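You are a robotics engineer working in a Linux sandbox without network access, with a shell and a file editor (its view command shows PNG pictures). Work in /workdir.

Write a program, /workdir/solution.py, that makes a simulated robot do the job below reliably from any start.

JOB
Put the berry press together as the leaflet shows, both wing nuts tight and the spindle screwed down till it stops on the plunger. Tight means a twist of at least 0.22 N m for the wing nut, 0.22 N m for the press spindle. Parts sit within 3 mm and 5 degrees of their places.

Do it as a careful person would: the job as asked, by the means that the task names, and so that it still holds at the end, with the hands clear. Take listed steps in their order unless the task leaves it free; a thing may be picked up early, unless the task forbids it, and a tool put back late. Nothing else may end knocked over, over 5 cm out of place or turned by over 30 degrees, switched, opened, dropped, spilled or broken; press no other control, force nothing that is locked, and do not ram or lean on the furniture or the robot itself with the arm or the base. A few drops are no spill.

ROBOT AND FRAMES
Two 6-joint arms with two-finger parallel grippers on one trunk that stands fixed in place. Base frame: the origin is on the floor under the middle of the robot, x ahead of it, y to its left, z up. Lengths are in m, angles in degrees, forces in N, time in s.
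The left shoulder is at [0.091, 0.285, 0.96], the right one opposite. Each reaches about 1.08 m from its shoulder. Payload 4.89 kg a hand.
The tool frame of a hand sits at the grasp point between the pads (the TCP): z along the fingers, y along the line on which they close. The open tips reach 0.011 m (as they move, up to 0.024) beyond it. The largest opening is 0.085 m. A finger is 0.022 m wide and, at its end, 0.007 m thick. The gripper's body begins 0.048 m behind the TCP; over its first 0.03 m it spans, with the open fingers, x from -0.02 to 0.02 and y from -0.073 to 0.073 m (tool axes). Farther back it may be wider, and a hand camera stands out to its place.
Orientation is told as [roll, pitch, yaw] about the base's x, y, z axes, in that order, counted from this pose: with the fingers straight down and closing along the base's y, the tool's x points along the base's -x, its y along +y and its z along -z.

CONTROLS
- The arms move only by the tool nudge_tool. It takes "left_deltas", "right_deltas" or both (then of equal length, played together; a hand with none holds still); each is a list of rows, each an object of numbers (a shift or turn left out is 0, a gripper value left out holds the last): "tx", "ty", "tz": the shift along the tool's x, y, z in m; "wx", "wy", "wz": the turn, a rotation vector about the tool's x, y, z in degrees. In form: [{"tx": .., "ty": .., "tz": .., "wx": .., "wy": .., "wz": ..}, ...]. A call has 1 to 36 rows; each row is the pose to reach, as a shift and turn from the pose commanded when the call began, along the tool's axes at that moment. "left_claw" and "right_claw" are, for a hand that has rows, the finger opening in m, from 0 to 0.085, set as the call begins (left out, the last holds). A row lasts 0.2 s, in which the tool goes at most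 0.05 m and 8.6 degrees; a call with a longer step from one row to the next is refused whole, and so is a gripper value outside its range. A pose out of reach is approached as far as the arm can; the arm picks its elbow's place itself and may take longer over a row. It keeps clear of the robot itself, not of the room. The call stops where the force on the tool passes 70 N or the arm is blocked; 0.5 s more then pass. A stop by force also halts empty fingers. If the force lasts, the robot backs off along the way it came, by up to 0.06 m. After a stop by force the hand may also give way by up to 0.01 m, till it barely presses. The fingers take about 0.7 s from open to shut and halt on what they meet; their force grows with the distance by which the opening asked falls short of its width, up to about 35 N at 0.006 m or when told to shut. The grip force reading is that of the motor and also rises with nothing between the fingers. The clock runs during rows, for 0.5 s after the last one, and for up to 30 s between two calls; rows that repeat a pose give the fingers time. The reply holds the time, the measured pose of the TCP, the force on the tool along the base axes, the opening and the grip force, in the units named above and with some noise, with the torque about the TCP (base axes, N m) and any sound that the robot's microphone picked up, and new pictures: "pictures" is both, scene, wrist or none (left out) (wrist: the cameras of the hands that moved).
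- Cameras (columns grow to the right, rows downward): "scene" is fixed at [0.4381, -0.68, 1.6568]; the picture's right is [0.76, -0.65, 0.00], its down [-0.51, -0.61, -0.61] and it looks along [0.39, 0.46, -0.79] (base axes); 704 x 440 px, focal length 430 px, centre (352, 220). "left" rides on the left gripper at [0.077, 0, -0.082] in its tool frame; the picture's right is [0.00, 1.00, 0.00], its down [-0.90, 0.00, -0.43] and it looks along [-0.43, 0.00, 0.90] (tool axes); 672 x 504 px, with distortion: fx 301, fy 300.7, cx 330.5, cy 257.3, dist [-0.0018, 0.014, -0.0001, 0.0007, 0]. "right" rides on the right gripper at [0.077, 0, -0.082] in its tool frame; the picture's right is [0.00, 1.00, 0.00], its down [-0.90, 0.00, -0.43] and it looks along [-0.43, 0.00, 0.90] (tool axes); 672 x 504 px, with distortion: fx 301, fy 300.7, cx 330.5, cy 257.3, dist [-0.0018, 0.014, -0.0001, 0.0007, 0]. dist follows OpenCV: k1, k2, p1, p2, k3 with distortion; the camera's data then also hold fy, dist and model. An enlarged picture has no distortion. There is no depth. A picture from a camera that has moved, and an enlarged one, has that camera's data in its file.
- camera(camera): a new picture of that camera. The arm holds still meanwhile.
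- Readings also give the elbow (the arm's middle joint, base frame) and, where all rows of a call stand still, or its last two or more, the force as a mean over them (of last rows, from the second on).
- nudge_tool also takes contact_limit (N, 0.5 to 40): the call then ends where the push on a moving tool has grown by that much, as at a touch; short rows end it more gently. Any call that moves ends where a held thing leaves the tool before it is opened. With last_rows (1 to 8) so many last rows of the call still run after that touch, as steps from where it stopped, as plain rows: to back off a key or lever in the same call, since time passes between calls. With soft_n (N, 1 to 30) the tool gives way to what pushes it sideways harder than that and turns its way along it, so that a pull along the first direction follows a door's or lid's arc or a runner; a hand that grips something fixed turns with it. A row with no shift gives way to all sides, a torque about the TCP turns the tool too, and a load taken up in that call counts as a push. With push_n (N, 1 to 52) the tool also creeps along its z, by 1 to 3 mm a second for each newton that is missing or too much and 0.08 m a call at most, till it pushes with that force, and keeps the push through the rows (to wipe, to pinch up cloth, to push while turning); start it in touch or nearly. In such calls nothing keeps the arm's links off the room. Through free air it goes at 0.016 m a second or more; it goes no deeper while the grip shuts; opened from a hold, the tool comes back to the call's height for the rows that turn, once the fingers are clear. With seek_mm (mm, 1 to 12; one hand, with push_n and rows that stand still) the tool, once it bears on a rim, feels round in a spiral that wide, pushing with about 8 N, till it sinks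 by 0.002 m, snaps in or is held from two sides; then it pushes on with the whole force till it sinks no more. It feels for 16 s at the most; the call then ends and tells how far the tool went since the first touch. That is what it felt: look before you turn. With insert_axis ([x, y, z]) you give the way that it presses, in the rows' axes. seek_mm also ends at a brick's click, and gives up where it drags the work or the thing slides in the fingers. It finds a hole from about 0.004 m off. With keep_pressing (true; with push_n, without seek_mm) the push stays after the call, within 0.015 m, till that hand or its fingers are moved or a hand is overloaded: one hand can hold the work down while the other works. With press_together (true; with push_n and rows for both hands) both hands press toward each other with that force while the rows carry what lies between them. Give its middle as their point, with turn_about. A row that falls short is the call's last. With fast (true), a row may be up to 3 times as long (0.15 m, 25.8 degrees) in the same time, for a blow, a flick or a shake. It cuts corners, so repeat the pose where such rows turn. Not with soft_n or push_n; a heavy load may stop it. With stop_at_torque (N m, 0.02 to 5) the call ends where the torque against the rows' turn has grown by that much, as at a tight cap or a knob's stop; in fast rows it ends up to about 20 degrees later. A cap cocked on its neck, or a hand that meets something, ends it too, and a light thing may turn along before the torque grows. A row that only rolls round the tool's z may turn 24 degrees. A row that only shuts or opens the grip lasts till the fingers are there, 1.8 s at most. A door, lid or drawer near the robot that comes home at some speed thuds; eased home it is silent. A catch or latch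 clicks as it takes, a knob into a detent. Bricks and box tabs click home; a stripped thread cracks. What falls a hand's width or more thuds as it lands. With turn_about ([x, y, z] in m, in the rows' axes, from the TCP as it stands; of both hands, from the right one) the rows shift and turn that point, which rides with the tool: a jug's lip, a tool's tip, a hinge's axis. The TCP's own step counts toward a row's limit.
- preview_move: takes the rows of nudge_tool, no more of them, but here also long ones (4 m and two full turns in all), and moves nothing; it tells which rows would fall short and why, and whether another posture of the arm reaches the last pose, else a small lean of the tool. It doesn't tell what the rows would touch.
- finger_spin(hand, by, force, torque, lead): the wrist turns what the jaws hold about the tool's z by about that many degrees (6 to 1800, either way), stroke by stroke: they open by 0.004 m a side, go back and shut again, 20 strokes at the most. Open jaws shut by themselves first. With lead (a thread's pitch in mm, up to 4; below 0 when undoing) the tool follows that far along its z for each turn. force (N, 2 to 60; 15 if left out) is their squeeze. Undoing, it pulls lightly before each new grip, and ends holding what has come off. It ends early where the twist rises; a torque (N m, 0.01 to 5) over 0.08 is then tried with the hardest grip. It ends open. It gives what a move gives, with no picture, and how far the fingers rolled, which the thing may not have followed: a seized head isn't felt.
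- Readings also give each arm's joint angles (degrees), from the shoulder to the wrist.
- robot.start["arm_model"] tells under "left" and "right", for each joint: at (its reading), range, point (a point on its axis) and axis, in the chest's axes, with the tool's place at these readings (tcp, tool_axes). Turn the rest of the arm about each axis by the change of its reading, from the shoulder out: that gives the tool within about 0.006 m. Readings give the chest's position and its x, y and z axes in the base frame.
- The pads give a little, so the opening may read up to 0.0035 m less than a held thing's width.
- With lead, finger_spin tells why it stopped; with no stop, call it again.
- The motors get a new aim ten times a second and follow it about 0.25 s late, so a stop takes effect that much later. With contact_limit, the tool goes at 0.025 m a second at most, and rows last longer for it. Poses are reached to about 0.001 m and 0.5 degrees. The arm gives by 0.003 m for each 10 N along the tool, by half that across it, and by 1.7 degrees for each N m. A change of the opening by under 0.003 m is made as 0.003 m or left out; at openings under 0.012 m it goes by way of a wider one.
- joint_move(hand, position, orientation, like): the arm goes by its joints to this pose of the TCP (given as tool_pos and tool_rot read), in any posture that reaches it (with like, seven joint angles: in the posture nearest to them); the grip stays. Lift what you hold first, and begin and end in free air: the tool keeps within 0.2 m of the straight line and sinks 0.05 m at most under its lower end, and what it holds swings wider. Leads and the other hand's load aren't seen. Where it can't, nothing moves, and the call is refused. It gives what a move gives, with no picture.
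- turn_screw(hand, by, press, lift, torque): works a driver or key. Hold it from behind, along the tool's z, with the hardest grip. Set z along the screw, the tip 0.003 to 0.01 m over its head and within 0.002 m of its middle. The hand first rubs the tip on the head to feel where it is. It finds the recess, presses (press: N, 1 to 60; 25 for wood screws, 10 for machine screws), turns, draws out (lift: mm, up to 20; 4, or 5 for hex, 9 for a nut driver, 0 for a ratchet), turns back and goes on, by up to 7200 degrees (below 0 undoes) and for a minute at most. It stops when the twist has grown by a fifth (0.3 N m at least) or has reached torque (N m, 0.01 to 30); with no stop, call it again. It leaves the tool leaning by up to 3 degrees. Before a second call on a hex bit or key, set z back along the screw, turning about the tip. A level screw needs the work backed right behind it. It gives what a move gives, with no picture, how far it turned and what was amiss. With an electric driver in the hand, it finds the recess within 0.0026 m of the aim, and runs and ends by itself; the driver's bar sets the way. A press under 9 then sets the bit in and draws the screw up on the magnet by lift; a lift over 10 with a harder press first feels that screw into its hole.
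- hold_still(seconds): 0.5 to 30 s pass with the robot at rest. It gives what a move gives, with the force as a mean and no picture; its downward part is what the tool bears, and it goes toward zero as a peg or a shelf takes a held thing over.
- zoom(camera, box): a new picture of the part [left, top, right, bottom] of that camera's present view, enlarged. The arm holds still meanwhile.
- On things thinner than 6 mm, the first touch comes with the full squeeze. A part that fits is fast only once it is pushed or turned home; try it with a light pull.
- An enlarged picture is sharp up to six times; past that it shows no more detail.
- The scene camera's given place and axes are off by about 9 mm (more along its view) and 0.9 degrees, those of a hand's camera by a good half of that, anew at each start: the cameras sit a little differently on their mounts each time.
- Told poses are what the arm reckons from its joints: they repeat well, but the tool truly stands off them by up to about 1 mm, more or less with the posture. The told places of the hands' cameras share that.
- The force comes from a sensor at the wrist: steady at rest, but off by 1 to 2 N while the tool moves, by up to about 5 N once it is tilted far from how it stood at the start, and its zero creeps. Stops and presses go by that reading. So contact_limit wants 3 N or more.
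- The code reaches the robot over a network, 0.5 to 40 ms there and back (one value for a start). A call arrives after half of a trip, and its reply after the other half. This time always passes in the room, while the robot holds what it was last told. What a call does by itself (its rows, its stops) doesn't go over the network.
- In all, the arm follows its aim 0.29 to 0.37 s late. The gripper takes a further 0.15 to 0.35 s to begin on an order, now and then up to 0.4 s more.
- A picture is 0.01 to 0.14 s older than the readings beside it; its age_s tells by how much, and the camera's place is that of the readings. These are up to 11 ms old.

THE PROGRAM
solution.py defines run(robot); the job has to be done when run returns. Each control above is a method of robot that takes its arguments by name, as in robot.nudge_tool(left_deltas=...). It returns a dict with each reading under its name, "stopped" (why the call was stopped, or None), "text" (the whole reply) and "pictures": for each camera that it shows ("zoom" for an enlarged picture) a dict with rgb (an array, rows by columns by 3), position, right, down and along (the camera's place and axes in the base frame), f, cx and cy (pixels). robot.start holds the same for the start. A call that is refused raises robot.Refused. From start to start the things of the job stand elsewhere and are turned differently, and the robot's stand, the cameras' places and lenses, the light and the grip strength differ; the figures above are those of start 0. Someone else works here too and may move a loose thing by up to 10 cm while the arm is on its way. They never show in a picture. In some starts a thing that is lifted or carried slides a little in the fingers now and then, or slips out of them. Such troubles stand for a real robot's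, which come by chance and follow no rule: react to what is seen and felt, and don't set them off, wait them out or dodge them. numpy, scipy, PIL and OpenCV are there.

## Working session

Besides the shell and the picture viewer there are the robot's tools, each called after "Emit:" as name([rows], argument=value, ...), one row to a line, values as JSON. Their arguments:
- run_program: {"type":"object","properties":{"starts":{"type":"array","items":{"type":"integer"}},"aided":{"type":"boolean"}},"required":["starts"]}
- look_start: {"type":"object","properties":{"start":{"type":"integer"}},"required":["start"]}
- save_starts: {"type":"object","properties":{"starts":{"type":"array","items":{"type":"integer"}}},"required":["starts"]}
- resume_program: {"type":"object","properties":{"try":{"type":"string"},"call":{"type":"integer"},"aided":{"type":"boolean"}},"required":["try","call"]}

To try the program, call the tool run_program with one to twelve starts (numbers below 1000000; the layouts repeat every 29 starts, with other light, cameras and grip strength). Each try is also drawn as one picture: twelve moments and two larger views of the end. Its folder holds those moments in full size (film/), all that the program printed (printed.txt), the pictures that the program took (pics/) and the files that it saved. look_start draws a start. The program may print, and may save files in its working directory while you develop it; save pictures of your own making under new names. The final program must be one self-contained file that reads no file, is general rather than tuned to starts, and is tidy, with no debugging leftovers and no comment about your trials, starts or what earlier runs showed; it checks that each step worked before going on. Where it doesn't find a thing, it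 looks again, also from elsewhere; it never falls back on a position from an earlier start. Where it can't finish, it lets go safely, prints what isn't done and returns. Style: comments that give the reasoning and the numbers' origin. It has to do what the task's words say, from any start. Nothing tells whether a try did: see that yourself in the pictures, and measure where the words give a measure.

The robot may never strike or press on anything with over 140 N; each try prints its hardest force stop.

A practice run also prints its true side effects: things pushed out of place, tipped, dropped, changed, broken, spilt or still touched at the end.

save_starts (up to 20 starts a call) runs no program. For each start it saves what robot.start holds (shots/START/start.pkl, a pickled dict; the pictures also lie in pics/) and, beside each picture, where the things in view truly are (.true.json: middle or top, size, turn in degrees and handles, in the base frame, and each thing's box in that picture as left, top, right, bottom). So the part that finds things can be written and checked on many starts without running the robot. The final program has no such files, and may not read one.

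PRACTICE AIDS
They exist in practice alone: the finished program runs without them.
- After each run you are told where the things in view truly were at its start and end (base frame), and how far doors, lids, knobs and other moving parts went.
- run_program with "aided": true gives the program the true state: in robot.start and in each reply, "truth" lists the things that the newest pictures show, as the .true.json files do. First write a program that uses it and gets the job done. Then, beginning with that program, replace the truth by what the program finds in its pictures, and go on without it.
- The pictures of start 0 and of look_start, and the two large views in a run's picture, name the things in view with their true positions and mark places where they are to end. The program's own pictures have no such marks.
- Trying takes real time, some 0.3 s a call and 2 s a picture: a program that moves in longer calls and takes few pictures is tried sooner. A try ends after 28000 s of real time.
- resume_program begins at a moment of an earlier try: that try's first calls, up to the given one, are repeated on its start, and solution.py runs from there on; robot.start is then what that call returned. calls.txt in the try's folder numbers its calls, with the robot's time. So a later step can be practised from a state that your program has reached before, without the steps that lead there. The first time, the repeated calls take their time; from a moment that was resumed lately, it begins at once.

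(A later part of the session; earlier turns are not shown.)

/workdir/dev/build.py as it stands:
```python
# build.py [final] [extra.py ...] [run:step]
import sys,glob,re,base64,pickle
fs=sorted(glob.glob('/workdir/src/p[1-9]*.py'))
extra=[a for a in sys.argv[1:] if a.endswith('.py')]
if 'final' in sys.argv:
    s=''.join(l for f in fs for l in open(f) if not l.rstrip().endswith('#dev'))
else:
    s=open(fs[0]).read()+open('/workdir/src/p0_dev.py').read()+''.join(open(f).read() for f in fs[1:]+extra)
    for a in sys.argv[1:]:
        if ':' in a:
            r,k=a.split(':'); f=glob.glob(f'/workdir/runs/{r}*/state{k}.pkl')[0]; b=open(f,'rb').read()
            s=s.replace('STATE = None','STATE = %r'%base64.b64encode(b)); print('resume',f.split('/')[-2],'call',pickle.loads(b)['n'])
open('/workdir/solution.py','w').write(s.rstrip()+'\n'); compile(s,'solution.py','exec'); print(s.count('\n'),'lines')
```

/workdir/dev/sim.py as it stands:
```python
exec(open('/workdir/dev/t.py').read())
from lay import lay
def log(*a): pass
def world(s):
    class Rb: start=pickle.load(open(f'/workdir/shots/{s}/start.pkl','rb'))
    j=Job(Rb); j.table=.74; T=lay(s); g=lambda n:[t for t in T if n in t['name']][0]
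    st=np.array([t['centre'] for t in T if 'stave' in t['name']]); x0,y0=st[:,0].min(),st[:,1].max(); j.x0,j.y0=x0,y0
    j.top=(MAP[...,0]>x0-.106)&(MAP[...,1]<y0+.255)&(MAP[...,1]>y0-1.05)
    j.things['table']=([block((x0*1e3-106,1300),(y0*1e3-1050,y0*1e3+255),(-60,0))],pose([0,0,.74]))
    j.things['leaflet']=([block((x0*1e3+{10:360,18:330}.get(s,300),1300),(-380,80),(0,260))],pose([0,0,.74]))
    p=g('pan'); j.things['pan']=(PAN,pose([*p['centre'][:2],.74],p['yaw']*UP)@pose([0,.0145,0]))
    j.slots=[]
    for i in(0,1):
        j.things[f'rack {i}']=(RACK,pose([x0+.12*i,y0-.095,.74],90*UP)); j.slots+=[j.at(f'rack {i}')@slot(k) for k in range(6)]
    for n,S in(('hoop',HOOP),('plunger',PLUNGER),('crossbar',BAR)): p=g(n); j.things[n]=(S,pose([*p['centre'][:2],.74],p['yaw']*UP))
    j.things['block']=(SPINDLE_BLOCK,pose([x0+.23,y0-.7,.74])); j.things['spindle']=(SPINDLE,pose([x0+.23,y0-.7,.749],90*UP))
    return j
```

```bash
cd /workdir && python dev/build.py final && python dev/lint.py; wc -l solution.py
```

```text
2167 lines
unused def run 2157
word 334         logs = np.log(cv2.GaussianBlur(self.rgb.astype('f4'), (0, 0), 0.9) + 6)
2167 solution.py
```

```bash
cd /workdir && time OMP_NUM_THREADS=1 python dev/dry.py 13 2>&1 | tail -30
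```

```text
13 None ok +++++++++++-+-+rh rp rc l~0 lw44/15 rw18/0 lw18/45 r~0 rw44/15 rw44/15 rw18/0 rs {'rows': 2879.0, 'calls': 314} 48s
real	0m49.067s
user	0m48.714s
sys	0m0.332s
```

```bash
cd /workdir && python dev/build.py final && python dev/lint.py; grep -n "truth\|log.txt\|force_drop\|DROP" solution.py | head
```

```text
2167 lines
unused def run 2157
word 334         logs = np.log(cv2.GaussianBlur(self.rgb.astype('f4'), (0, 0), 0.9) + 6)
```

Emit:
run_program(starts=[2002,2003,2004,2005], aided=false)

```text
start 2002: the program ran to its end; ended at 2058 s after 1185 calls; force stops 0; side effects: none; picture: runs/038_start2002/film.png
truly, at the start (base frame, m): press pan middle [0.845, -0.159, 0.846], turned -84.0 degrees; oak stave middle [0.7, 0.25, 0.798], turned -90.0 degrees; oak stave middle [0.7, 0.212, 0.798], turned -90.0 degrees; oak stave middle [0.7, 0.174, 0.798], turned -90.0 degrees; oak stave middle [0.7, 0.136, 0.798], turned -90.0 degrees; oak stave middle [0.7, 0.098, 0.798], turned -90.0 degrees; oak stave middle [0.7, 0.06, 0.798], turned -90.0 degrees; oak stave middle [0.82, 0.25, 0.798], turned -90.0 degrees; oak stave middle [0.82, 0.212, 0.798], turned -90.0 degrees; oak stave middle [0.82, 0.174, 0.798], turned -90.0 degrees; oak stave middle [0.82, 0.136, 0.798], turned -90.0 degrees; oak stave middle [0.82, 0.098, 0.798], turned -90.0 degrees; oak stave middle [0.82, 0.06, 0.798], turned -90.0 degrees; wooden plunger middle [0.663, -0.548, 0.798], turned -54.0 degrees; top hoop middle [0.729, -0.395, 0.747], turned -85.0 degrees; crossbar middle [0.88, -0.61, 0.753], turned 32.0 degrees
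truly, at the end (base frame, m): press pan middle [0.796, -0.176, 0.846], turned -87.0 degrees; oak stave middle [0.78, -0.128, 0.83], turned -57.0 degrees; oak stave middle [0.862, -0.2, 0.83], turned -27.0 degrees; oak stave middle [0.842, -0.222, 0.83], turned -57.0 degrees; oak stave middle [0.807, -0.118, 0.83], turned -86.0 degrees; oak stave middle [0.814, -0.232, 0.83], turned -86.0 degrees; oak stave middle [0.785, -0.226, 0.83], turned -117.0 degrees; oak stave middle [0.764, -0.207, 0.83], turned -147.0 degrees; oak stave middle [0.754, -0.178, 0.83], turned 4.0 degrees; oak stave middle [0.76, -0.15, 0.83], turned -27.0 degrees; oak stave middle [0.837, -0.124, 0.83], turned -116.0 degrees; oak stave middle [0.858, -0.144, 0.83], turned -146.0 degrees; wooden plunger middle [0.811, -0.175, 0.838], turned -20.0 degrees; top hoop middle [0.811, -0.174, 0.875], turned -47.0 degrees; crossbar middle [0.811, -0.175, 0.933], turned 94.0 degrees; wing nut middle [0.817, -0.272, 0.948], turned 151.0 degrees
The wing nut is on its seat and tight, at 0.38 N m.
The wing nut is on its seat and tight, at 0.45 N m.
The spindle is on its seat and tight, at 0.37 N m.
The press is assembled.

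start 2003: the program ran to its end; ended at 1409 s after 890 calls; force stops 0; side effects: none; picture: runs/038_start2003/film.png
truly, at the start (base frame, m): press pan middle [0.825, -0.2, 0.846], turned -90.0 degrees; oak stave middle [0.7, 0.2, 0.798], turned -90.0 degrees; oak stave middle [0.7, 0.162, 0.798], turned -90.0 degrees; oak stave middle [0.7, 0.124, 0.798], turned -90.0 degrees; oak stave middle [0.7, 0.086, 0.798], turned -90.0 degrees; oak stave middle [0.7, 0.048, 0.798], turned -90.0 degrees; oak stave middle [0.7, 0.01, 0.798], turned -90.0 degrees; oak stave middle [0.82, 0.2, 0.798], turned -90.0 degrees; oak stave middle [0.82, 0.162, 0.798], turned -90.0 degrees; oak stave middle [0.82, 0.124, 0.798], turned -90.0 degrees; oak stave middle [0.82, 0.086, 0.798], turned -90.0 degrees; oak stave middle [0.82, 0.048, 0.798], turned -90.0 degrees; oak stave middle [0.82, 0.01, 0.798], turned -90.0 degrees; wooden plunger middle [0.742, -0.595, 0.798], turned 172.0 degrees; top hoop middle [0.684, -0.429, 0.747], turned -127.0 degrees; crossbar middle [0.851, -0.582, 0.753], turned 85.0 degrees
truly, at the end (base frame, m): press pan middle [0.804, -0.207, 0.846], turned -90.0 degrees; oak stave middle [0.847, -0.158, 0.83], turned -120.0 degrees; oak stave middle [0.818, -0.15, 0.83], turned -90.0 degrees; oak stave middle [0.791, -0.257, 0.83], turned -120.0 degrees; oak stave middle [0.761, -0.207, 0.83], turned 0.0 degrees; oak stave middle [0.868, -0.178, 0.83], turned -150.0 degrees; wooden plunger middle [0.82, -0.207, 0.838], turned -161.0 degrees; top hoop middle [0.82, -0.208, 0.875], turned -99.0 degrees; crossbar middle [0.82, -0.207, 0.933], turned -90.0 degrees; wing nut middle [0.819, -0.304, 0.948], turned -119.0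 degrees; wing nut middle [0.818, -0.11, 0.948], turned -25.0 degrees; press spindle middle [0.82, -0.207, 0.946], turned 7.0 degrees
The wing nut is on its seat and tight, at 0.40 N m.
The wing nut is on its seat and tight, at 0.38 N m.
The spindle is on its seat and tight, at 0.37 N m.
The press is assembled.

start 2004: the program ran to its end; ended at 5015 s after 2011 calls; force stops 0; side effects: none; picture: runs/038_start2004/film.png
truly, at the start (base frame, m): press pan middle [0.768, -0.177, 0.846], turned -74.0 degrees; oak stave middle [0.7, 0.2, 0.798], turned -90.0 degrees; oak stave middle [0.7, 0.162, 0.798], turned -90.0 degrees; oak stave middle [0.7, 0.124, 0.798], turned -90.0 degrees; oak stave middle [0.7, 0.086, 0.798], turned -90.0 degrees; oak stave middle [0.7, 0.048, 0.798], turned -90.0 degrees; oak stave middle [0.7, 0.01, 0.798], turned -90.0 degrees; oak stave middle [0.82, 0.2, 0.798], turned -90.0 degrees; oak stave middle [0.82, 0.162, 0.798], turned -90.0 degrees; oak stave middle [0.82, 0.124, 0.798], turned -90.0 degrees; oak stave middle [0.82, 0.086, 0.798], turned -90.0 degrees; oak stave middle [0.82, 0.048, 0.798], turned -90.0 degrees; oak stave middle [0.82, 0.01, 0.798], turned -90.0 degrees; wooden plunger middle [0.705, -0.616, 0.798], turned -144.0 degrees; top hoop middle [0.725, -0.446, 0.747], turned -74.0 degrees; crossbar middle [0.863, -0.545, 0.753], turned -88.0 degrees
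truly, at the end (base frame, m): press pan middle [0.764, -0.185, 0.846], turned -74.0 degrees; oak stave middle [0.834, -0.195, 0.83], turned -14.0 degrees; oak stave middle [0.819, -0.22, 0.83], turned -44.0 degrees; oak stave middle [0.763, -0.126, 0.83], turned 106.0 degrees; oak stave middle [0.794, -0.235, 0.83], turned 105.0 degrees; oak stave middle [0.765, -0.236, 0.83], turned -105.0 degrees; oak stave middle [0.739, -0.222, 0.83], turned 45.0 degrees; oak stave middle [0.724, -0.196, 0.83], turned 17.0 degrees; oak stave middle [0.715, -0.118, 0.799], turned -25.0 degrees; wooden plunger middle [0.779, -0.18, 0.838], turned -92.0 degrees; top hoop middle [0.78, -0.18, 0.875], turned -58.0 degrees; crossbar middle [0.779, -0.18, 0.933], turned -74.0 degrees; wing nut middle [1.042, -0.303, 0.752], turned 54.0 degrees; wing nut middle [0.977, 0.226, 0.749], turned -35.0 degrees; press spindle middle [0.93, -0.5, 0.797], turned -90.0 degrees
At stave 11: nothing bears the stave.
At stave 11: the fingers met something at the stave.
At stave 11: the fingers met something at the stave.
At stave 11: the fingers met something at the stave.
At stave 11: the stave is not in the fingers.
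At the crossbar: the crossbar would not go into its place.
At the first wing nut: the wing nut is not where it should be.
At the first wing nut: the wing nut was not found.
At the first wing nut: the wing nut was not found.
At the first wing nut: the wing nut was not found.
At the first wing nut: the wing nut was not found.
At the first wing nut: the wing nut was not found.
At the first wing nut: the wing nut was not found.
At the first wing nut: the wing nut was not found.
At the first wing nut: the wing nut was not found.
At the first wing nut: the wing nut was not found.
At the first wing nut: the wing nut was not found.
At the first wing nut: the wing nut was not found.
Gave up. Not done: the first wing nut, the second wing nut, the spindle

start 2005: the program ran to its end; ended at 1531 s after 922 calls; force stops 0; side effects: none; picture: runs/038_start2005/film.png
truly, at the start (base frame, m): press pan middle [0.731, -0.112, 0.846], turned -8.0 degrees; oak stave middle [0.7, 0.3, 0.798], turned -90.0 degrees; oak stave middle [0.7, 0.262, 0.798], turned -90.0 degrees; oak stave middle [0.7, 0.224, 0.798], turned -90.0 degrees; oak stave middle [0.7, 0.186, 0.798], turned -90.0 degrees; oak stave middle [0.7, 0.148, 0.798], turned -90.0 degrees; oak stave middle [0.7, 0.11, 0.798], turned -90.0 degrees; oak stave middle [0.82, 0.3, 0.798], turned -90.0 degrees; oak stave middle [0.82, 0.262, 0.798], turned -90.0 degrees; oak stave middle [0.82, 0.224, 0.798], turned -90.0 degrees; oak stave middle [0.82, 0.186, 0.798], turned -90.0 degrees; oak stave middle [0.82, 0.148, 0.798], turned -90.0 degrees; oak stave middle [0.82, 0.11, 0.798], turned -90.0 degrees; wooden plunger middle [0.725, -0.587, 0.798], turned 3.0 degrees; top hoop middle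 [0.678, -0.366, 0.747], turned -110.0 degrees; crossbar middle [0.845, -0.457, 0.753], turned -78.0 degrees
truly, at the end (base frame, m): press pan middle [0.731, -0.112, 0.846], turned -8.0 degrees; oak stave middle [0.68, -0.118, 0.83], turned 22.0 degrees; oak stave middle [0.712, -0.044, 0.83], turned -68.0 degrees; oak stave middle [0.768, -0.052, 0.83], turned -128.0 degrees; oak stave middle [0.786, -0.076, 0.83], turned -158.0 degrees; oak stave middle [0.677, -0.088, 0.83], turned 172.0 degrees; oak stave middle [0.778, -0.132, 0.83], turned -38.0 degrees; oak stave middle [0.754, -0.149, 0.83], turned -68.0 degrees; oak stave middle [0.725, -0.153, 0.83], turned 82.0 degrees; oak stave middle [0.698, -0.142, 0.83], turned 52.0 degrees; oak stave middle [0.741, -0.041, 0.83], turned -98.0 degrees; wooden plunger middle [0.733, -0.097, 0.838], turned 54.0 degrees; top hoop middle [0.733, -0.097, 0.875], turned -90.0 degrees; crossbar middle [0.733, -0.097, 0.933], turned -8.0 degrees; wing nut middle [0.637, -0.083, 0.948], turned -177.0 degrees; wing nut middle [0.829, -0.111, 0.948], turned -121.0 degrees
The wing nut is on its seat and tight, at 0.39 N m.
At the second wing nut: the wing nut is no longer there.
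The wing nut is on its seat and tight, at 0.42 N m.
The spindle is on its seat and tight, at 0.40 N m.
The press is assembled.
```

```bash
cd /workdir && ls runs/038_start2004 runs/038_start2004/film; ls runs/038_start2004/pics | wc -l; cat runs/038_start2004/printed.txt | head -40; head -5 runs/038_start2004/calls.txt
```

```text
runs/038_start2004:
calls.txt
film
film.png
pics
printed.txt
solution.py

runs/038_start2004/film:
00_0s.png
01_91s.png
02_227s.png
03_351s.png
04_759s.png
05_1195s.png
06_1679s.png
07_2315s.png
08_3176s.png
09_3710s.png
10_4351s.png
11_5015s.png
1684
At stave 11: nothing bears the stave.
At stave 11: the fingers met something at the stave.
At stave 11: the fingers met something at the stave.
At stave 11: the fingers met something at the stave.
At stave 11: the stave is not in the fingers.
At the crossbar: the crossbar would not go into its place.
At the first wing nut: the wing nut is not where it should be.
At the first wing nut: the wing nut was not found.
At the first wing nut: the wing nut was not found.
At the first wing nut: the wing nut was not found.
At the first wing nut: the wing nut was not found.
At the first wing nut: the wing nut was not found.
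At the first wing nut: the wing nut was not found.
At the first wing nut: the wing nut was not found.
At the first wing nut: the wing nut was not found.
At the first wing nut: the wing nut was not found.
At the first wing nut: the wing nut was not found.
At the first wing nut: the wing nut was not found.
Gave up. Not done: the first wing nut, the second wing nut, the spindle
1 3.6 s nudge_tool
2 7.7 s nudge_tool
3 7.7 s camera
4 10.1 s nudge_tool
5 10.1 s camera
```

View /workdir/runs/038_start2004/film.png

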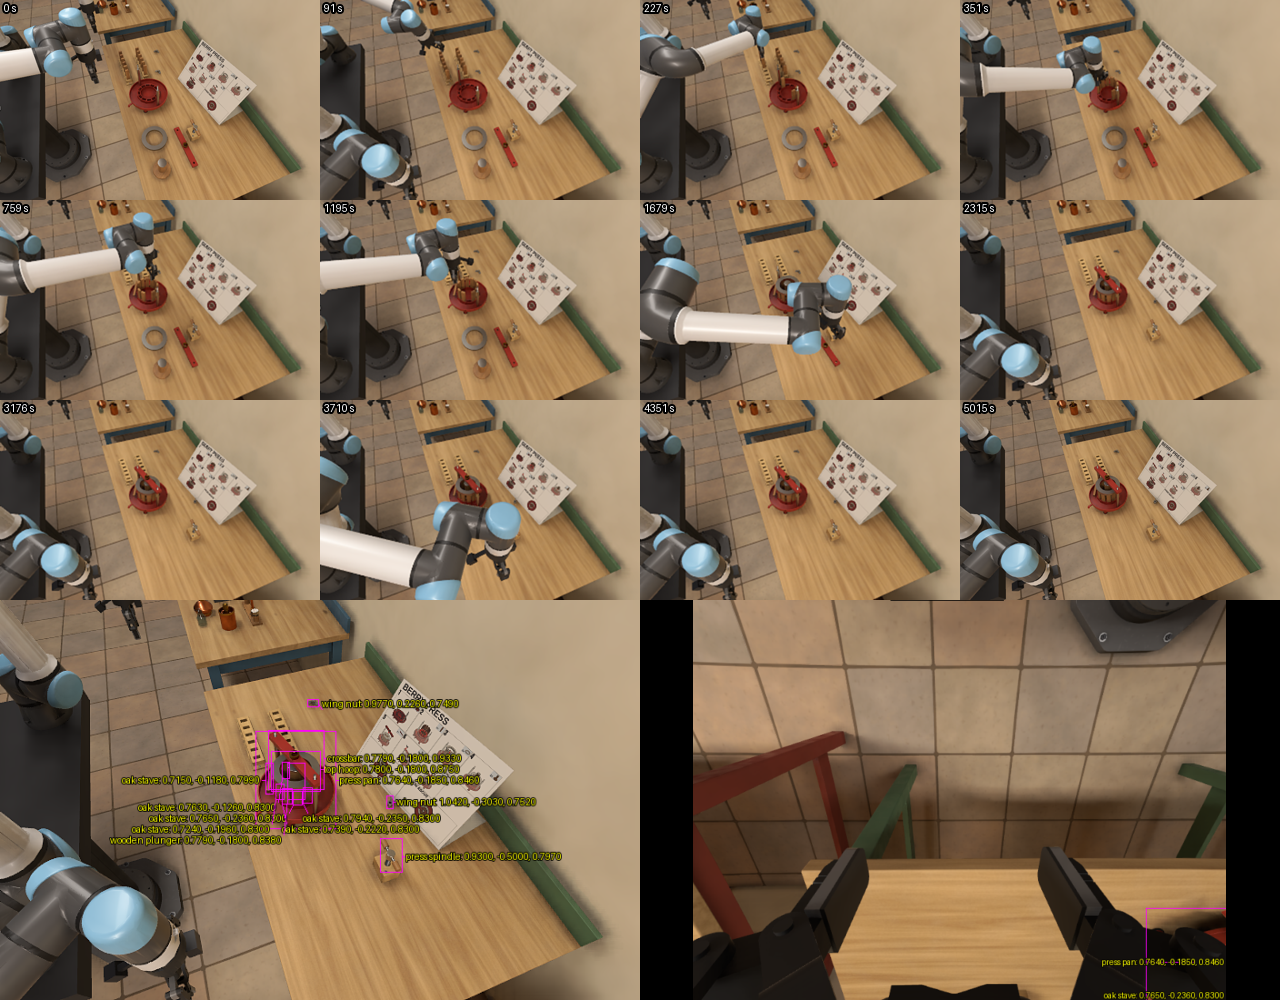

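```bash
cd /workdir && ls -la --time-style=full-iso runs/038_start200*/film.png runs/038_start200*/solution.py; wc -l src/*.py; cat src/p8*.py
```

```text
-rw-r--r-- 1 agent agent 1679071 1970-01-01 00:00:00.000000000 +0000 runs/038_start2002/film.png
-rw-r--r-- 1 agent agent  117581 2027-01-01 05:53:09.341845592 +0000 runs/038_start2002/solution.py
-rw-r--r-- 1 agent agent 1686919 1970-01-01 00:00:00.000000000 +0000 runs/038_start2003/film.png
-rw-r--r-- 1 agent agent  117581 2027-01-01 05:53:10.190768379 +0000 runs/038_start2003/solution.py
-rw-r--r-- 1 agent agent 1569059 1970-01-01 00:00:00.000000000 +0000 runs/038_start2004/film.png
-rw-r--r-- 1 agent agent  117581 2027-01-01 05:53:10.057599704 +0000 runs/038_start2004/solution.py
-rw-r--r-- 1 agent agent 1781085 1970-01-01 00:00:00.000000000 +0000 runs/038_start2005/film.png
-rw-r--r-- 1 agent agent  117581 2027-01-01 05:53:09.565372912 +0000 runs/038_start2005/solution.py
    40 src/p0_dev.py
   239 src/p1_geo.py
    78 src/p2_parts.py
   193 src/p3_view.py
   203 src/p4_map.py
   198 src/p5_arm.py
   249 src/p6_bench.py
   659 src/p7_hand.py
   378 src/p8_job.py
  2237 total
# ------------------------------------------------------------------------------------------------ the job

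WORK_REACH = 0.862                  # from its foot, the right arm reaches this far with upright fingers over a post
DRAG_LOSS = 10 * MM                 # a pull moves the pan this much less than the hand, as arm and fingers give
HOOP_SEAT = 128                     # the hoop's groove takes the top 12 mm of the staves
STROKE_END = 160                    # a stroke ends with the last joint at minus this angle
NUTS = ('wing nut 0', 'wing nut 1')
TWIST = 0.36                        # N m: the 0.22 asked for, and a margin for the chatter and creep of the reading

# The grips for taking a part and for turning it, the opening and the rise that let the hand turn back, the pitch,
# the part's height over the table as it meets its thread and when it is home, and the drop from which it is put on.
Thread = namedtuple('Thread', 'takes grips opening rise pitch start seat drop')
NUT_THREAD = Thread(NUT_GRIPS, NUT_GRIPS, 56 * MM, 0, 1.25 * MM, 202 * MM, (SHOULDER + BAR_HEIGHT) * MM, 15 * MM)
SPINDLE_THREAD = Thread(SPINDLE_GRIPS, HUB_GRIPS, 38 * MM, 24 * MM, 3 * MM, 167.5 * MM,
                        (PAN_FLOOR + PLUNGER_HEIGHT) * MM, 50 * MM)
PAN_ANY_WAY = [rod(PAN_RADIUS, 0, POST_TOP)]                # the pan, while it isn't known where its posts are


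def must(T, name):
    if T is None:
        raise Trouble(f'the {name} was not found')
    return T


def orient_pan(T, views):
    """The ring looks the same every 30 degrees; the posts and the spout tell which way the pan faces."""
    def shows(S, tone, points):
        total = 0.0
        for view in views:
            at = view.pixels(carry(S, np.array(points) * MM))[None]
            total += (sample(view.tone(tone), at) * sample(open_share(view), at) * view.inside(at)).sum()
        return total

    posts = [(side * POST_X, 0, z) for side in (1, -1) for z in range(SHOULDER, POST_TOP, 3)]
    T = max((T @ spin(30 * k) for k in range(6)), key=lambda S: shows(S, 'metal', posts))
    return max((T, T @ spin(180)), key=lambda S: shows(S, 'red', [(0, -r, 40) for r in range(128, 146, 3)]))


class Job(Hands):
    """The leaflet's steps. Each can be begun again after a mishap."""

    def __init__(self, robot):
        super().__init__(robot)
        self.done = []                          # the parts that are built in

    def find_pan(self):
        """Finds the table's height and the pan, and calibrates the right camera on it; gives the survey."""
        arm, views = self.right, self.survey(self.right)
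        arm.learn_wood(views, arm.base[2] - 0.2)
        # Only at the table's true height do all pictures put the thin hoop in one place and at its size.
        self.table = max(arm.base[2] - np.arange(0.14, 0.32, 0.01),
                         key=lambda z: best_match(plan_view(views, 'metal', z + HOOP_HEIGHT * MM), LOOKS['hoop'])[0])
        self.things['pan'] = (PAN_ANY_WAY, must(spot(views, 'pan', self.table), 'pan'))
        T, close = self.calibrate(arm, ring_edges, self.at('pan'), RING_TOP * MM, 70 * MM, range(0, 30, 3), True)
        self.table = T[2, 3]
        for view in views:
            view.remount(arm.mount)
        self.things['pan'] = (PAN, orient_pan(T, views + close))
        return views

    def find_racks(self, views):
        """Finds the two racks of staves, and calibrates the left camera on the front one."""
        arm, yaws = self.left, (-2, -1, 0, 1, 2)
        for name in ('rack 0', 'rack 1'):
            self.things[name] = (FULL_RACK, must(spot(views, 'rack', self.table, self.room() > 35 * MM), 'rack'))
        front, rear = sorted(('rack 0', 'rack 1'), key=lambda name: self.at(name)[0, 3])
        edges_of = lambda name: lambda v, S: visible_edges(v, FULL_RACK, S, self.others(name, 'table'))
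        T, close = self.calibrate(arm, edges_of(front), self.at(front), 60 * MM, 110 * MM, yaws, False)
        for view in views:
            view.remount(arm.mount)
        guesses = [pose([*self.at(rear)[:2, 3], T[2, 3]], T[:3, :3]) @ spin(a) for a in yaws]
        S = scan_edges(views, edges_of(rear), guesses, square(15 * MM, 1.5 * MM))
        S, quality, _ = fit_edges(views + close, edges_of(rear), S, FLAT)
        log('rack', show(S), quality)  #dev
        if quality < 0.3:
            raise Trouble('the second rack was not found')
        arm.level += self.table - T[2, 3]
        arm.aim = shifted(arm.aim, (self.table - T[2, 3]) * UP)
        for name, rack in ((front, T), (rear, S)):
            self.things[name] = (RACK, shifted(rack, (self.table - rack[2, 3]) * UP))
        self.slots = [self.at(name) @ slot(k) for name in (front, rear) for k in range(6)]
        for k, T in enumerate(self.slots):
            self.place(f'stave {k}', T)

    def look_round(self):
        """Finds the table and all parts."""
        if self.things:
            self.park(self.busy)
            self.things = {}
        right = self.find_pan()
        left = self.survey(self.left)
        self.left.learn_wood(left, self.table)
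        self.chart_table(right + left)
        self.find_racks(left)
        # Till the rest is known, the hands keep above the tallest of it, as if the table were that much higher.
        self.place('table', pose((self.table + PLUNGER_HEIGHT * MM) * UP))
        for name in ('hoop', 'crossbar', 'plunger', 'spindle', *NUTS):
            # A nut that the staves hide is looked for again when they are gone.
            if not self.search(name, right + left) and kind_of(name) != 'wing nut':
                self.find(name)
            if name == 'spindle':
                self.things['block'] = (SPINDLE_BLOCK, shifted(upright(self.at(name)), -SPINDLE_FOOT * MM * UP))
        self.place('table', pose(self.table * UP))
        for name, (solids, T) in self.things.items(): name[:5] != 'stave' and log(name, show(T))  #dev

    def pan_edges(self, view, T):
        """The marks that the pan is measured by: its ring, or once the hoop hides that, its posts and what it bears."""
        built = {name: (self.things[name][0], inv(self.at('pan')) @ self.at(name)) for name in self.done}
        built.update({'posts': (POSTS, np.eye(4))} if built else {})
        hiding = lambda name: [(solids, T @ S) for other, (solids, S) in built.items() if other != name]
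        if 'hoop' not in built:
            return ring_edges(view, T, hiding(None))
        marks = [(S, *visible_edges(view, solids, T @ S, hiding(name) + [(PAN[:4], T)]))
                 for name, (solids, S) in built.items() if name in ('posts', 'hoop', 'crossbar')]
        return np.vstack([carry(S, p) for S, p, _ in marks]), np.vstack([t @ S[:3, :3].T for S, _, t in marks])

    def sight_pan(self):
        """Measures the pan afresh, and with it all that is built on it; tells whether it was found."""
        arm, old, views, signed = self.right, self.at('pan'), [], 'hoop' not in self.done
        target = old[:3, 3] + (RING_TOP if signed else HOOP_SEAT) * MM * UP
        self.things['pan'] = (PAN_ANY_WAY, old)
        try:
            for S in self.viewpoints(arm, target, 0.26):
                if len(views) < 3 and self.travel(arm, S, WIDE_OPEN):
                    views.append(arm.look(target, 0.15))
        finally:
            self.things['pan'] = (PAN, old)
        for span in (18 * MM, 105 * MM) if views else ():   # nudged by a hand, or moved by someone
            turns = [old @ spin(a) for a in range(-14, 16, 2)]
            T = scan_edges(views, self.pan_edges, turns, square(span, 1.5 * MM), signed)
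            T, quality, _ = fit_edges(views, self.pan_edges, T, FLAT, signed=signed)
            log('pan', views[0].n, show(T), 'moved', ((T - old)[:3, 3] * 1000).round(1), round(quality, 2))  #dev
            if quality > sure('pan'):
                T = shifted(T, (self.table - T[2, 3]) * UP)
                self.place('pan', T if self.done else orient_pan(T, views))
                for name in self.done:
                    self.place(name, T @ inv(old) @ self.at(name))
                return True
        return False

    def pan_reach(self, T):
        """How far from the right arm's foot the farthest work on the pan lies."""
        posts, foot = carry(T, np.outer([1, -1], POST_X * MM * X)), self.right.base
        return max(*flat_distance(posts, foot), flat_distance(T[:3, 3], foot) + SOCKET_RADIUS * MM)

    def drag_plan(self):
        """The shortest free pull that brings the pan in reach: the shut hand's poses at its ends, the pan's goal."""
        arm, T = self.right, self.at('pan')
        room, others, outline = self.room('pan'), self.others('pan', 'table'), carry(T, corners_of(PAN[:2]))

        def clearance(pull):
            return min(*(least_gap(*arm.body(S, 0), [(POSTS, T)]) for S in pull[:2]),
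                       *(self.gap(arm, S, 0, ignore=['pan']) for S in pull[1:]))

        for length, aside in product(np.arange(0.02, 0.2, 0.01), tilts(12, 24, 36, 48, 60)):
            way = toward(arm.heading(T[:3, 3]) + 180 + aside)
            goal = shifted(T, length * way)
            if self.pan_reach(goal) > WORK_REACH - 8 * MM or room[cell_of(goal[:3, 3])] < (PAN_RADIUS - 3) * MM:
                continue
            gaps = [least_gap(outline + s * way, 0, others) for s in np.linspace(0, length, 8)]
            if min(gaps) < min(12 * MM, gaps[0] - MM):
                continue
            # The shut fingers meet the ring's inner wall 33 mm from its middle, with their tips 8 mm over its floor.
            hook = T[:3, 3] + 33 * MM * way + (PAN_FLOOR * MM + 8 * MM + tip_reach(0)) * UP
            hooks = [arm.rolled(hook, -UP, roll) for roll in range(-150, 151, 15)]
            pull = max(([shifted(S, s * way) for s in (-10 * MM, 0, length + DRAG_LOSS)] for S in hooks), key=clearance)
            if clearance(pull) > 6 * MM and arm.reaches(backed(pull[0])):
                return pull[0], pull[2], goal
        raise Trouble('the pan is out of reach and hemmed in')

    def draw_pan_near(self):
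        """Slides the pan along the table till the right hand reaches all of it with the fingers straight down."""
        arm = self.right
        for _ in range(4):
            if self.pan_reach(self.at('pan')) < WORK_REACH:
                return
            start, end, goal = self.drag_plan()
            log('DRAG', show(start), show(end))  #dev
            arm.claw(0)
            if not self.travel(arm, backed(start)):
                raise Trouble('there is no free way to the pan')
            if arm.move(start, contact_limit=8):
                arm.move(end, shift=6 * MM)
                self.place('pan', shifted(goal, (arm.pose - end)[:3, 3] * [1, 1, 0]))
                arm.move(shifted(arm.aim, -15 * MM * unit((end - start)[:3, 3])))
            arm.move(shifted(arm.aim, (start[2, 3] + 0.2 - arm.aim[2, 3]) * UP))
            if not self.sight_pan():
                raise Trouble('the pan was not found')
        raise Trouble('the pan would not slide')

    def planner(self, name, grips, goals, drop):
        """A function that plans the right hand's move to one of the goals for a part at any pose."""
        return lambda T: self.plan(self.right, name, self.takes(self.right, name, T, grips), goals, drop)

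    def sits(self, name, goal):
        """Whether a part is in its place. One picture tells that to 3 mm, and there is no other rest so near."""
        T = self.at(name)
        return np.linalg.norm((T - goal)[:3, 3]) < 5 * MM and angle_between(T[:3, 2], UP) < 5

    def install(self, name, grips, goals, drop, slack):
        self.locate(name)
        if not self.sits(name, goals[0]):                   # a part that slips over its place may well drop into it
            self.transfer(self.prepare(name, self.planner(name, grips, goals, drop)), slack)
            if name in self.fallen or not self.sits(name, goals[0]):
                self.fallen[name] = goals[0]
                raise Trouble(f'the {kind_of(name)} does not sit in its place')
        self.place(name, goals[0])                          # its seat tells better where it is than one picture
        self.fallen.pop(name, None)
        self.done.append(name)

    def set_stave(self, k):
        """Fills a socket: with a fallen stave if there is one, else with the nearest that the right hand can take."""
        self.draw_pan_near()
        way = (STAVE_FACES if k % 6 else STAVE_EDGES, all_round(self.at('pan') @ socket(k), 180), 28 * MM)
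        loose = sorted((name for name in self.things if kind_of(name) == 'stave' and name not in self.done),
                       key=lambda name: (name not in self.fallen, flat_distance(self.middle(name), self.right.base)))
        handy = (name for name in loose if name in self.fallen or self.planner(name, *way)(self.at(name)))
        self.install(next(handy, loose[0]), *way, 12 * MM)  # on the ring, it would stop 22 mm short

    def set_on_axis(self, name, grips, height, step, drop, slack):
        """Puts a part on the pan's axis, `height` mm over the table; it fits turned by any multiple of `step`."""
        self.install(name, grips, all_round(self.at('pan') @ pose(height * MM * UP), step), drop, slack)

    def regrip(self, name, thread, look):
        """Lets go of a part on its thread, turns the hand back as far as the wrist goes and grips it again."""
        arm = self.right
        now = upright(arm.pose @ inv(self.held))
        self.place(name, pose([*self.at(name)[:2, 3], now[2, 3]], now[:3, :3]))
        arm.claw(thread.opening)
        self.held, self.fallen[name] = None, self.at(name)
        if thread.rise:
            clear = backed(arm.aim, thread.rise)
            over = backed(self.at(name) @ thread.grips[0].pose, thread.rise)[:3, 3]
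            over = arm.rolled(over, -UP, arm.posture(clear)[1])
            arm.follow(arm.line(arm.aim, clear, 12 * MM) + arm.line(clear, over))
        if look:
            self.triangulate(arm, name, range(-90, 90, 6))  # the part may have lagged, or spun when let go
        poses = [upright(self.at(name)) @ grip.pose for grip in thread.grips]
        T = max((S for S in poses if arm.reaches(S)), key=lambda S: arm.posture(S)[1])
        arm.roll(arm.posture(arm.aim)[1] - arm.posture(T)[1])
        if thread.rise:
            arm.settle(backed(T, thread.rise), 2 * MM)
            if not arm.move(T, contact_limit=6):
                raise Trouble(f'the hand was stopped at the {kind_of(name)}')
        arm.settle(T, 0.9 * MM)
        arm.claw(0)
        if not thread.grips[0].holds(arm):
            raise Trouble(f'the {kind_of(name)} is not on its thread')
        self.held = inv(upright(self.at(name))) @ arm.pose

    def tighten(self):
        """Turns on in small steps till the twist reaches its mark; gives that twist, or None."""
        arm = self.right
        zero = arm.twist()
        for turned in np.arange(0, arm.posture(arm.aim)[1] + STROKE_END, 2.5):
            arm.roll(2.5)
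            if arm.torque[2] - zero > 0.75 * TWIST and (twist := arm.twist() - zero) > TWIST:
                return twist
            if turned % 60 == 57.5 and arm.twist() - zero < 0.06:           # it still runs free
                break
        return None

    def screw(self, name, thread):
        """Screws the held part down, a stroke of the wrist at a time, till it is tight on its seat."""
        arm, firm, calm = self.right, False, False
        for stroke in range(int(3 * (thread.start - thread.seat) / thread.pitch) + 8):
            self.regrip(name, thread, look=not calm or stroke % 4 == 0)
            gap = self.at(name)[2, 3] - self.table - thread.seat
            log('STROKE', stroke, 'over seat %.1f' % (gap * 1000))  #dev
            if firm and gap < 3 * MM:
                firm = calm = False
                if twist := self.tighten():
                    print(f'The {kind_of(name)} is on its seat and tight, at {twist:.2f} N m.')
                    self.place(name, upright(arm.pose @ inv(self.held)))
                    self.let_go(thread.opening)
                    self.triangulate(arm, name, range(-30, 31, 6))  #dev
                    return
            else:
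                before, step = arm.force, ROW_ROLL if gap > 2 * MM + thread.pitch else 10
                firm = not arm.roll(arm.posture(arm.aim)[1] + STROKE_END, step, thread.pitch, stop_at_torque=0.12)
                calm = not firm and np.linalg.norm(arm.force - before) < 5
        raise Trouble(f'the {kind_of(name)} did not come tight')

    def pinpoint(self, name):
        """Measures what a part is to be screwed to, from just over it; gives a point on its axis."""
        arm = self.right
        if not self.travel(arm, arm.rolled(self.middle(name) + 65 * MM * UP, -UP, -60), WIDE_OPEN):
            raise Trouble(f'there is no free way to the {name}')
        self.triangulate(arm, name)
        return self.at(name)[:3, 3]

    def fasten(self, name, thread, onto):
        """Puts a part on the thread of the thing `onto`, unless it is there already, and screws it tight."""
        planner = lambda axis: self.planner(name, thread.takes, all_round(pose([*axis[:2], self.table + thread.start])),
                                            thread.drop)
        self.locate(name)
        T, axis = self.at(name), self.at(onto)[:3, 3]
        if flat_distance(T[:3, 3], axis) < 4 * MM and T[2, 2] > 0.98 and T[2, 3] > self.table + thread.seat - 4 * MM:
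            self.place(name, upright(T))
            self.take(must(self.planner(name, thread.grips, [upright(T)], 0)(upright(T)), 'grip'), lift=False)
        else:
            self.prepare(name, planner(axis))
            self.take(must(planner(self.pinpoint(onto))(self.at(name)), 'grip'))
            self.seat(self.move.goal, thread.drop, thread.drop / 3)
        self.screw(name, thread)
        self.move = None
        self.fallen.pop(name)
        self.done.append(name)

    def handy(self, name):
        """Whether a part can be taken where it lies, or after one slide."""
        poses = chain([self.at(name)], (move.goal for move in islice(self.slides(name), 1)))
        return any(next(self.moves(name, T), None) for T in poses)

    def set_nut(self, side):
        """Screws a nut onto one of the posts: the one already in work, else one that the other doesn't hem in."""
        loose = [name for name in NUTS if name not in self.done]
        for name in loose:
            self.find(name)
        name = next(chain((name for name in loose if name in self.fallen), filter(self.handy, loose), loose))
        self.things['post'] = (POST_END, self.at('pan') @ pose(side * POST_X * MM * X))
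        try:
            self.fasten(name, NUT_THREAD, 'post')
        finally:
            del self.things['post']

    def recover(self, thorough):
        """After a mishap: frees the hand and measures the pan again, if `thorough` also what stands about."""
        self.empty_hand()
        if self.slots:
            self.sight_pan()
        for name in list(self.things) if thorough else ():
            if kind_of(name) in LOOKS.keys() - {'pan', 'rack'} and name not in self.done and name not in self.fallen:
                self.sight(name)

    def steps(self):
        # The staves by the posts come first, while the fingers still have room beside them. Each drop clears what the
        # part goes over or into, and each slack is about half of how far short it would stop on top of that.
        return [('finding the parts', self.look_round)] + \
               [(f'stave {n + 1}', partial(self.set_stave, k))
                for n, k in enumerate((0, 6, 1, 2, 3, 4, 5, 7, 8, 9, 10, 11))] + \
               [('the hoop', partial(self.set_on_axis, 'hoop', HOOP_GRIPS, HOOP_SEAT, 30, 20 * MM, 6 * MM)),
                ('the plunger', partial(self.set_on_axis, 'plunger', PLUNGER_GRIPS, PAN_FLOOR, 30, 115 * MM, 12 * MM)),
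                ('the crossbar', partial(self.set_on_axis, 'crossbar', BAR_GRIPS, SHOULDER, 180, 38 * MM, 12 * MM)),
                ('the first wing nut', partial(self.set_nut, 1)), ('the second wing nut', partial(self.set_nut, -1)),
                ('the spindle', partial(self.fasten, 'spindle', SPINDLE_THREAD, 'crossbar')),
                ('clearing the hands', lambda: self.park(self.busy))]


def persevere(job, name, step, mishaps):
    """Tries a step till it works or has cost too much; tells whether it worked."""
    job.effort = attempt = 0
    while job.effort < EFFORT:
        try:
            if attempt:
                job.recover(thorough=attempt % 3 == 2)
            step()
            return True
        except mishaps as mishap:
            log('MISHAP', name, attempt, 'call', job.right.robot.n, mishap, '' if isinstance(mishap, Trouble) else traceback.format_exc())  #dev
            print(f'At {name}: {mishap}.')
            job.effort, attempt = job.effort + 2, attempt + 1
    return False


def run(robot):
    robot = Counted(robot)  #dev
    job, mishaps = Job(robot), (Trouble, ValueError, robot.Refused)     # ValueError: there was nothing to choose from
    steps = job.steps()
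    for k, (name, step) in enumerate(steps):
        if skip(job, robot, k): continue  #dev
        if not persevere(job, name, step, mishaps):
            for clear in (job.empty_hand, lambda: job.park(job.busy)):
                with suppress(*mishaps):
                    clear()
            print('Gave up. Not done:', ', '.join(name for name, _ in steps[k:-1]) or name)
            return
    print('The press is assembled.')
```

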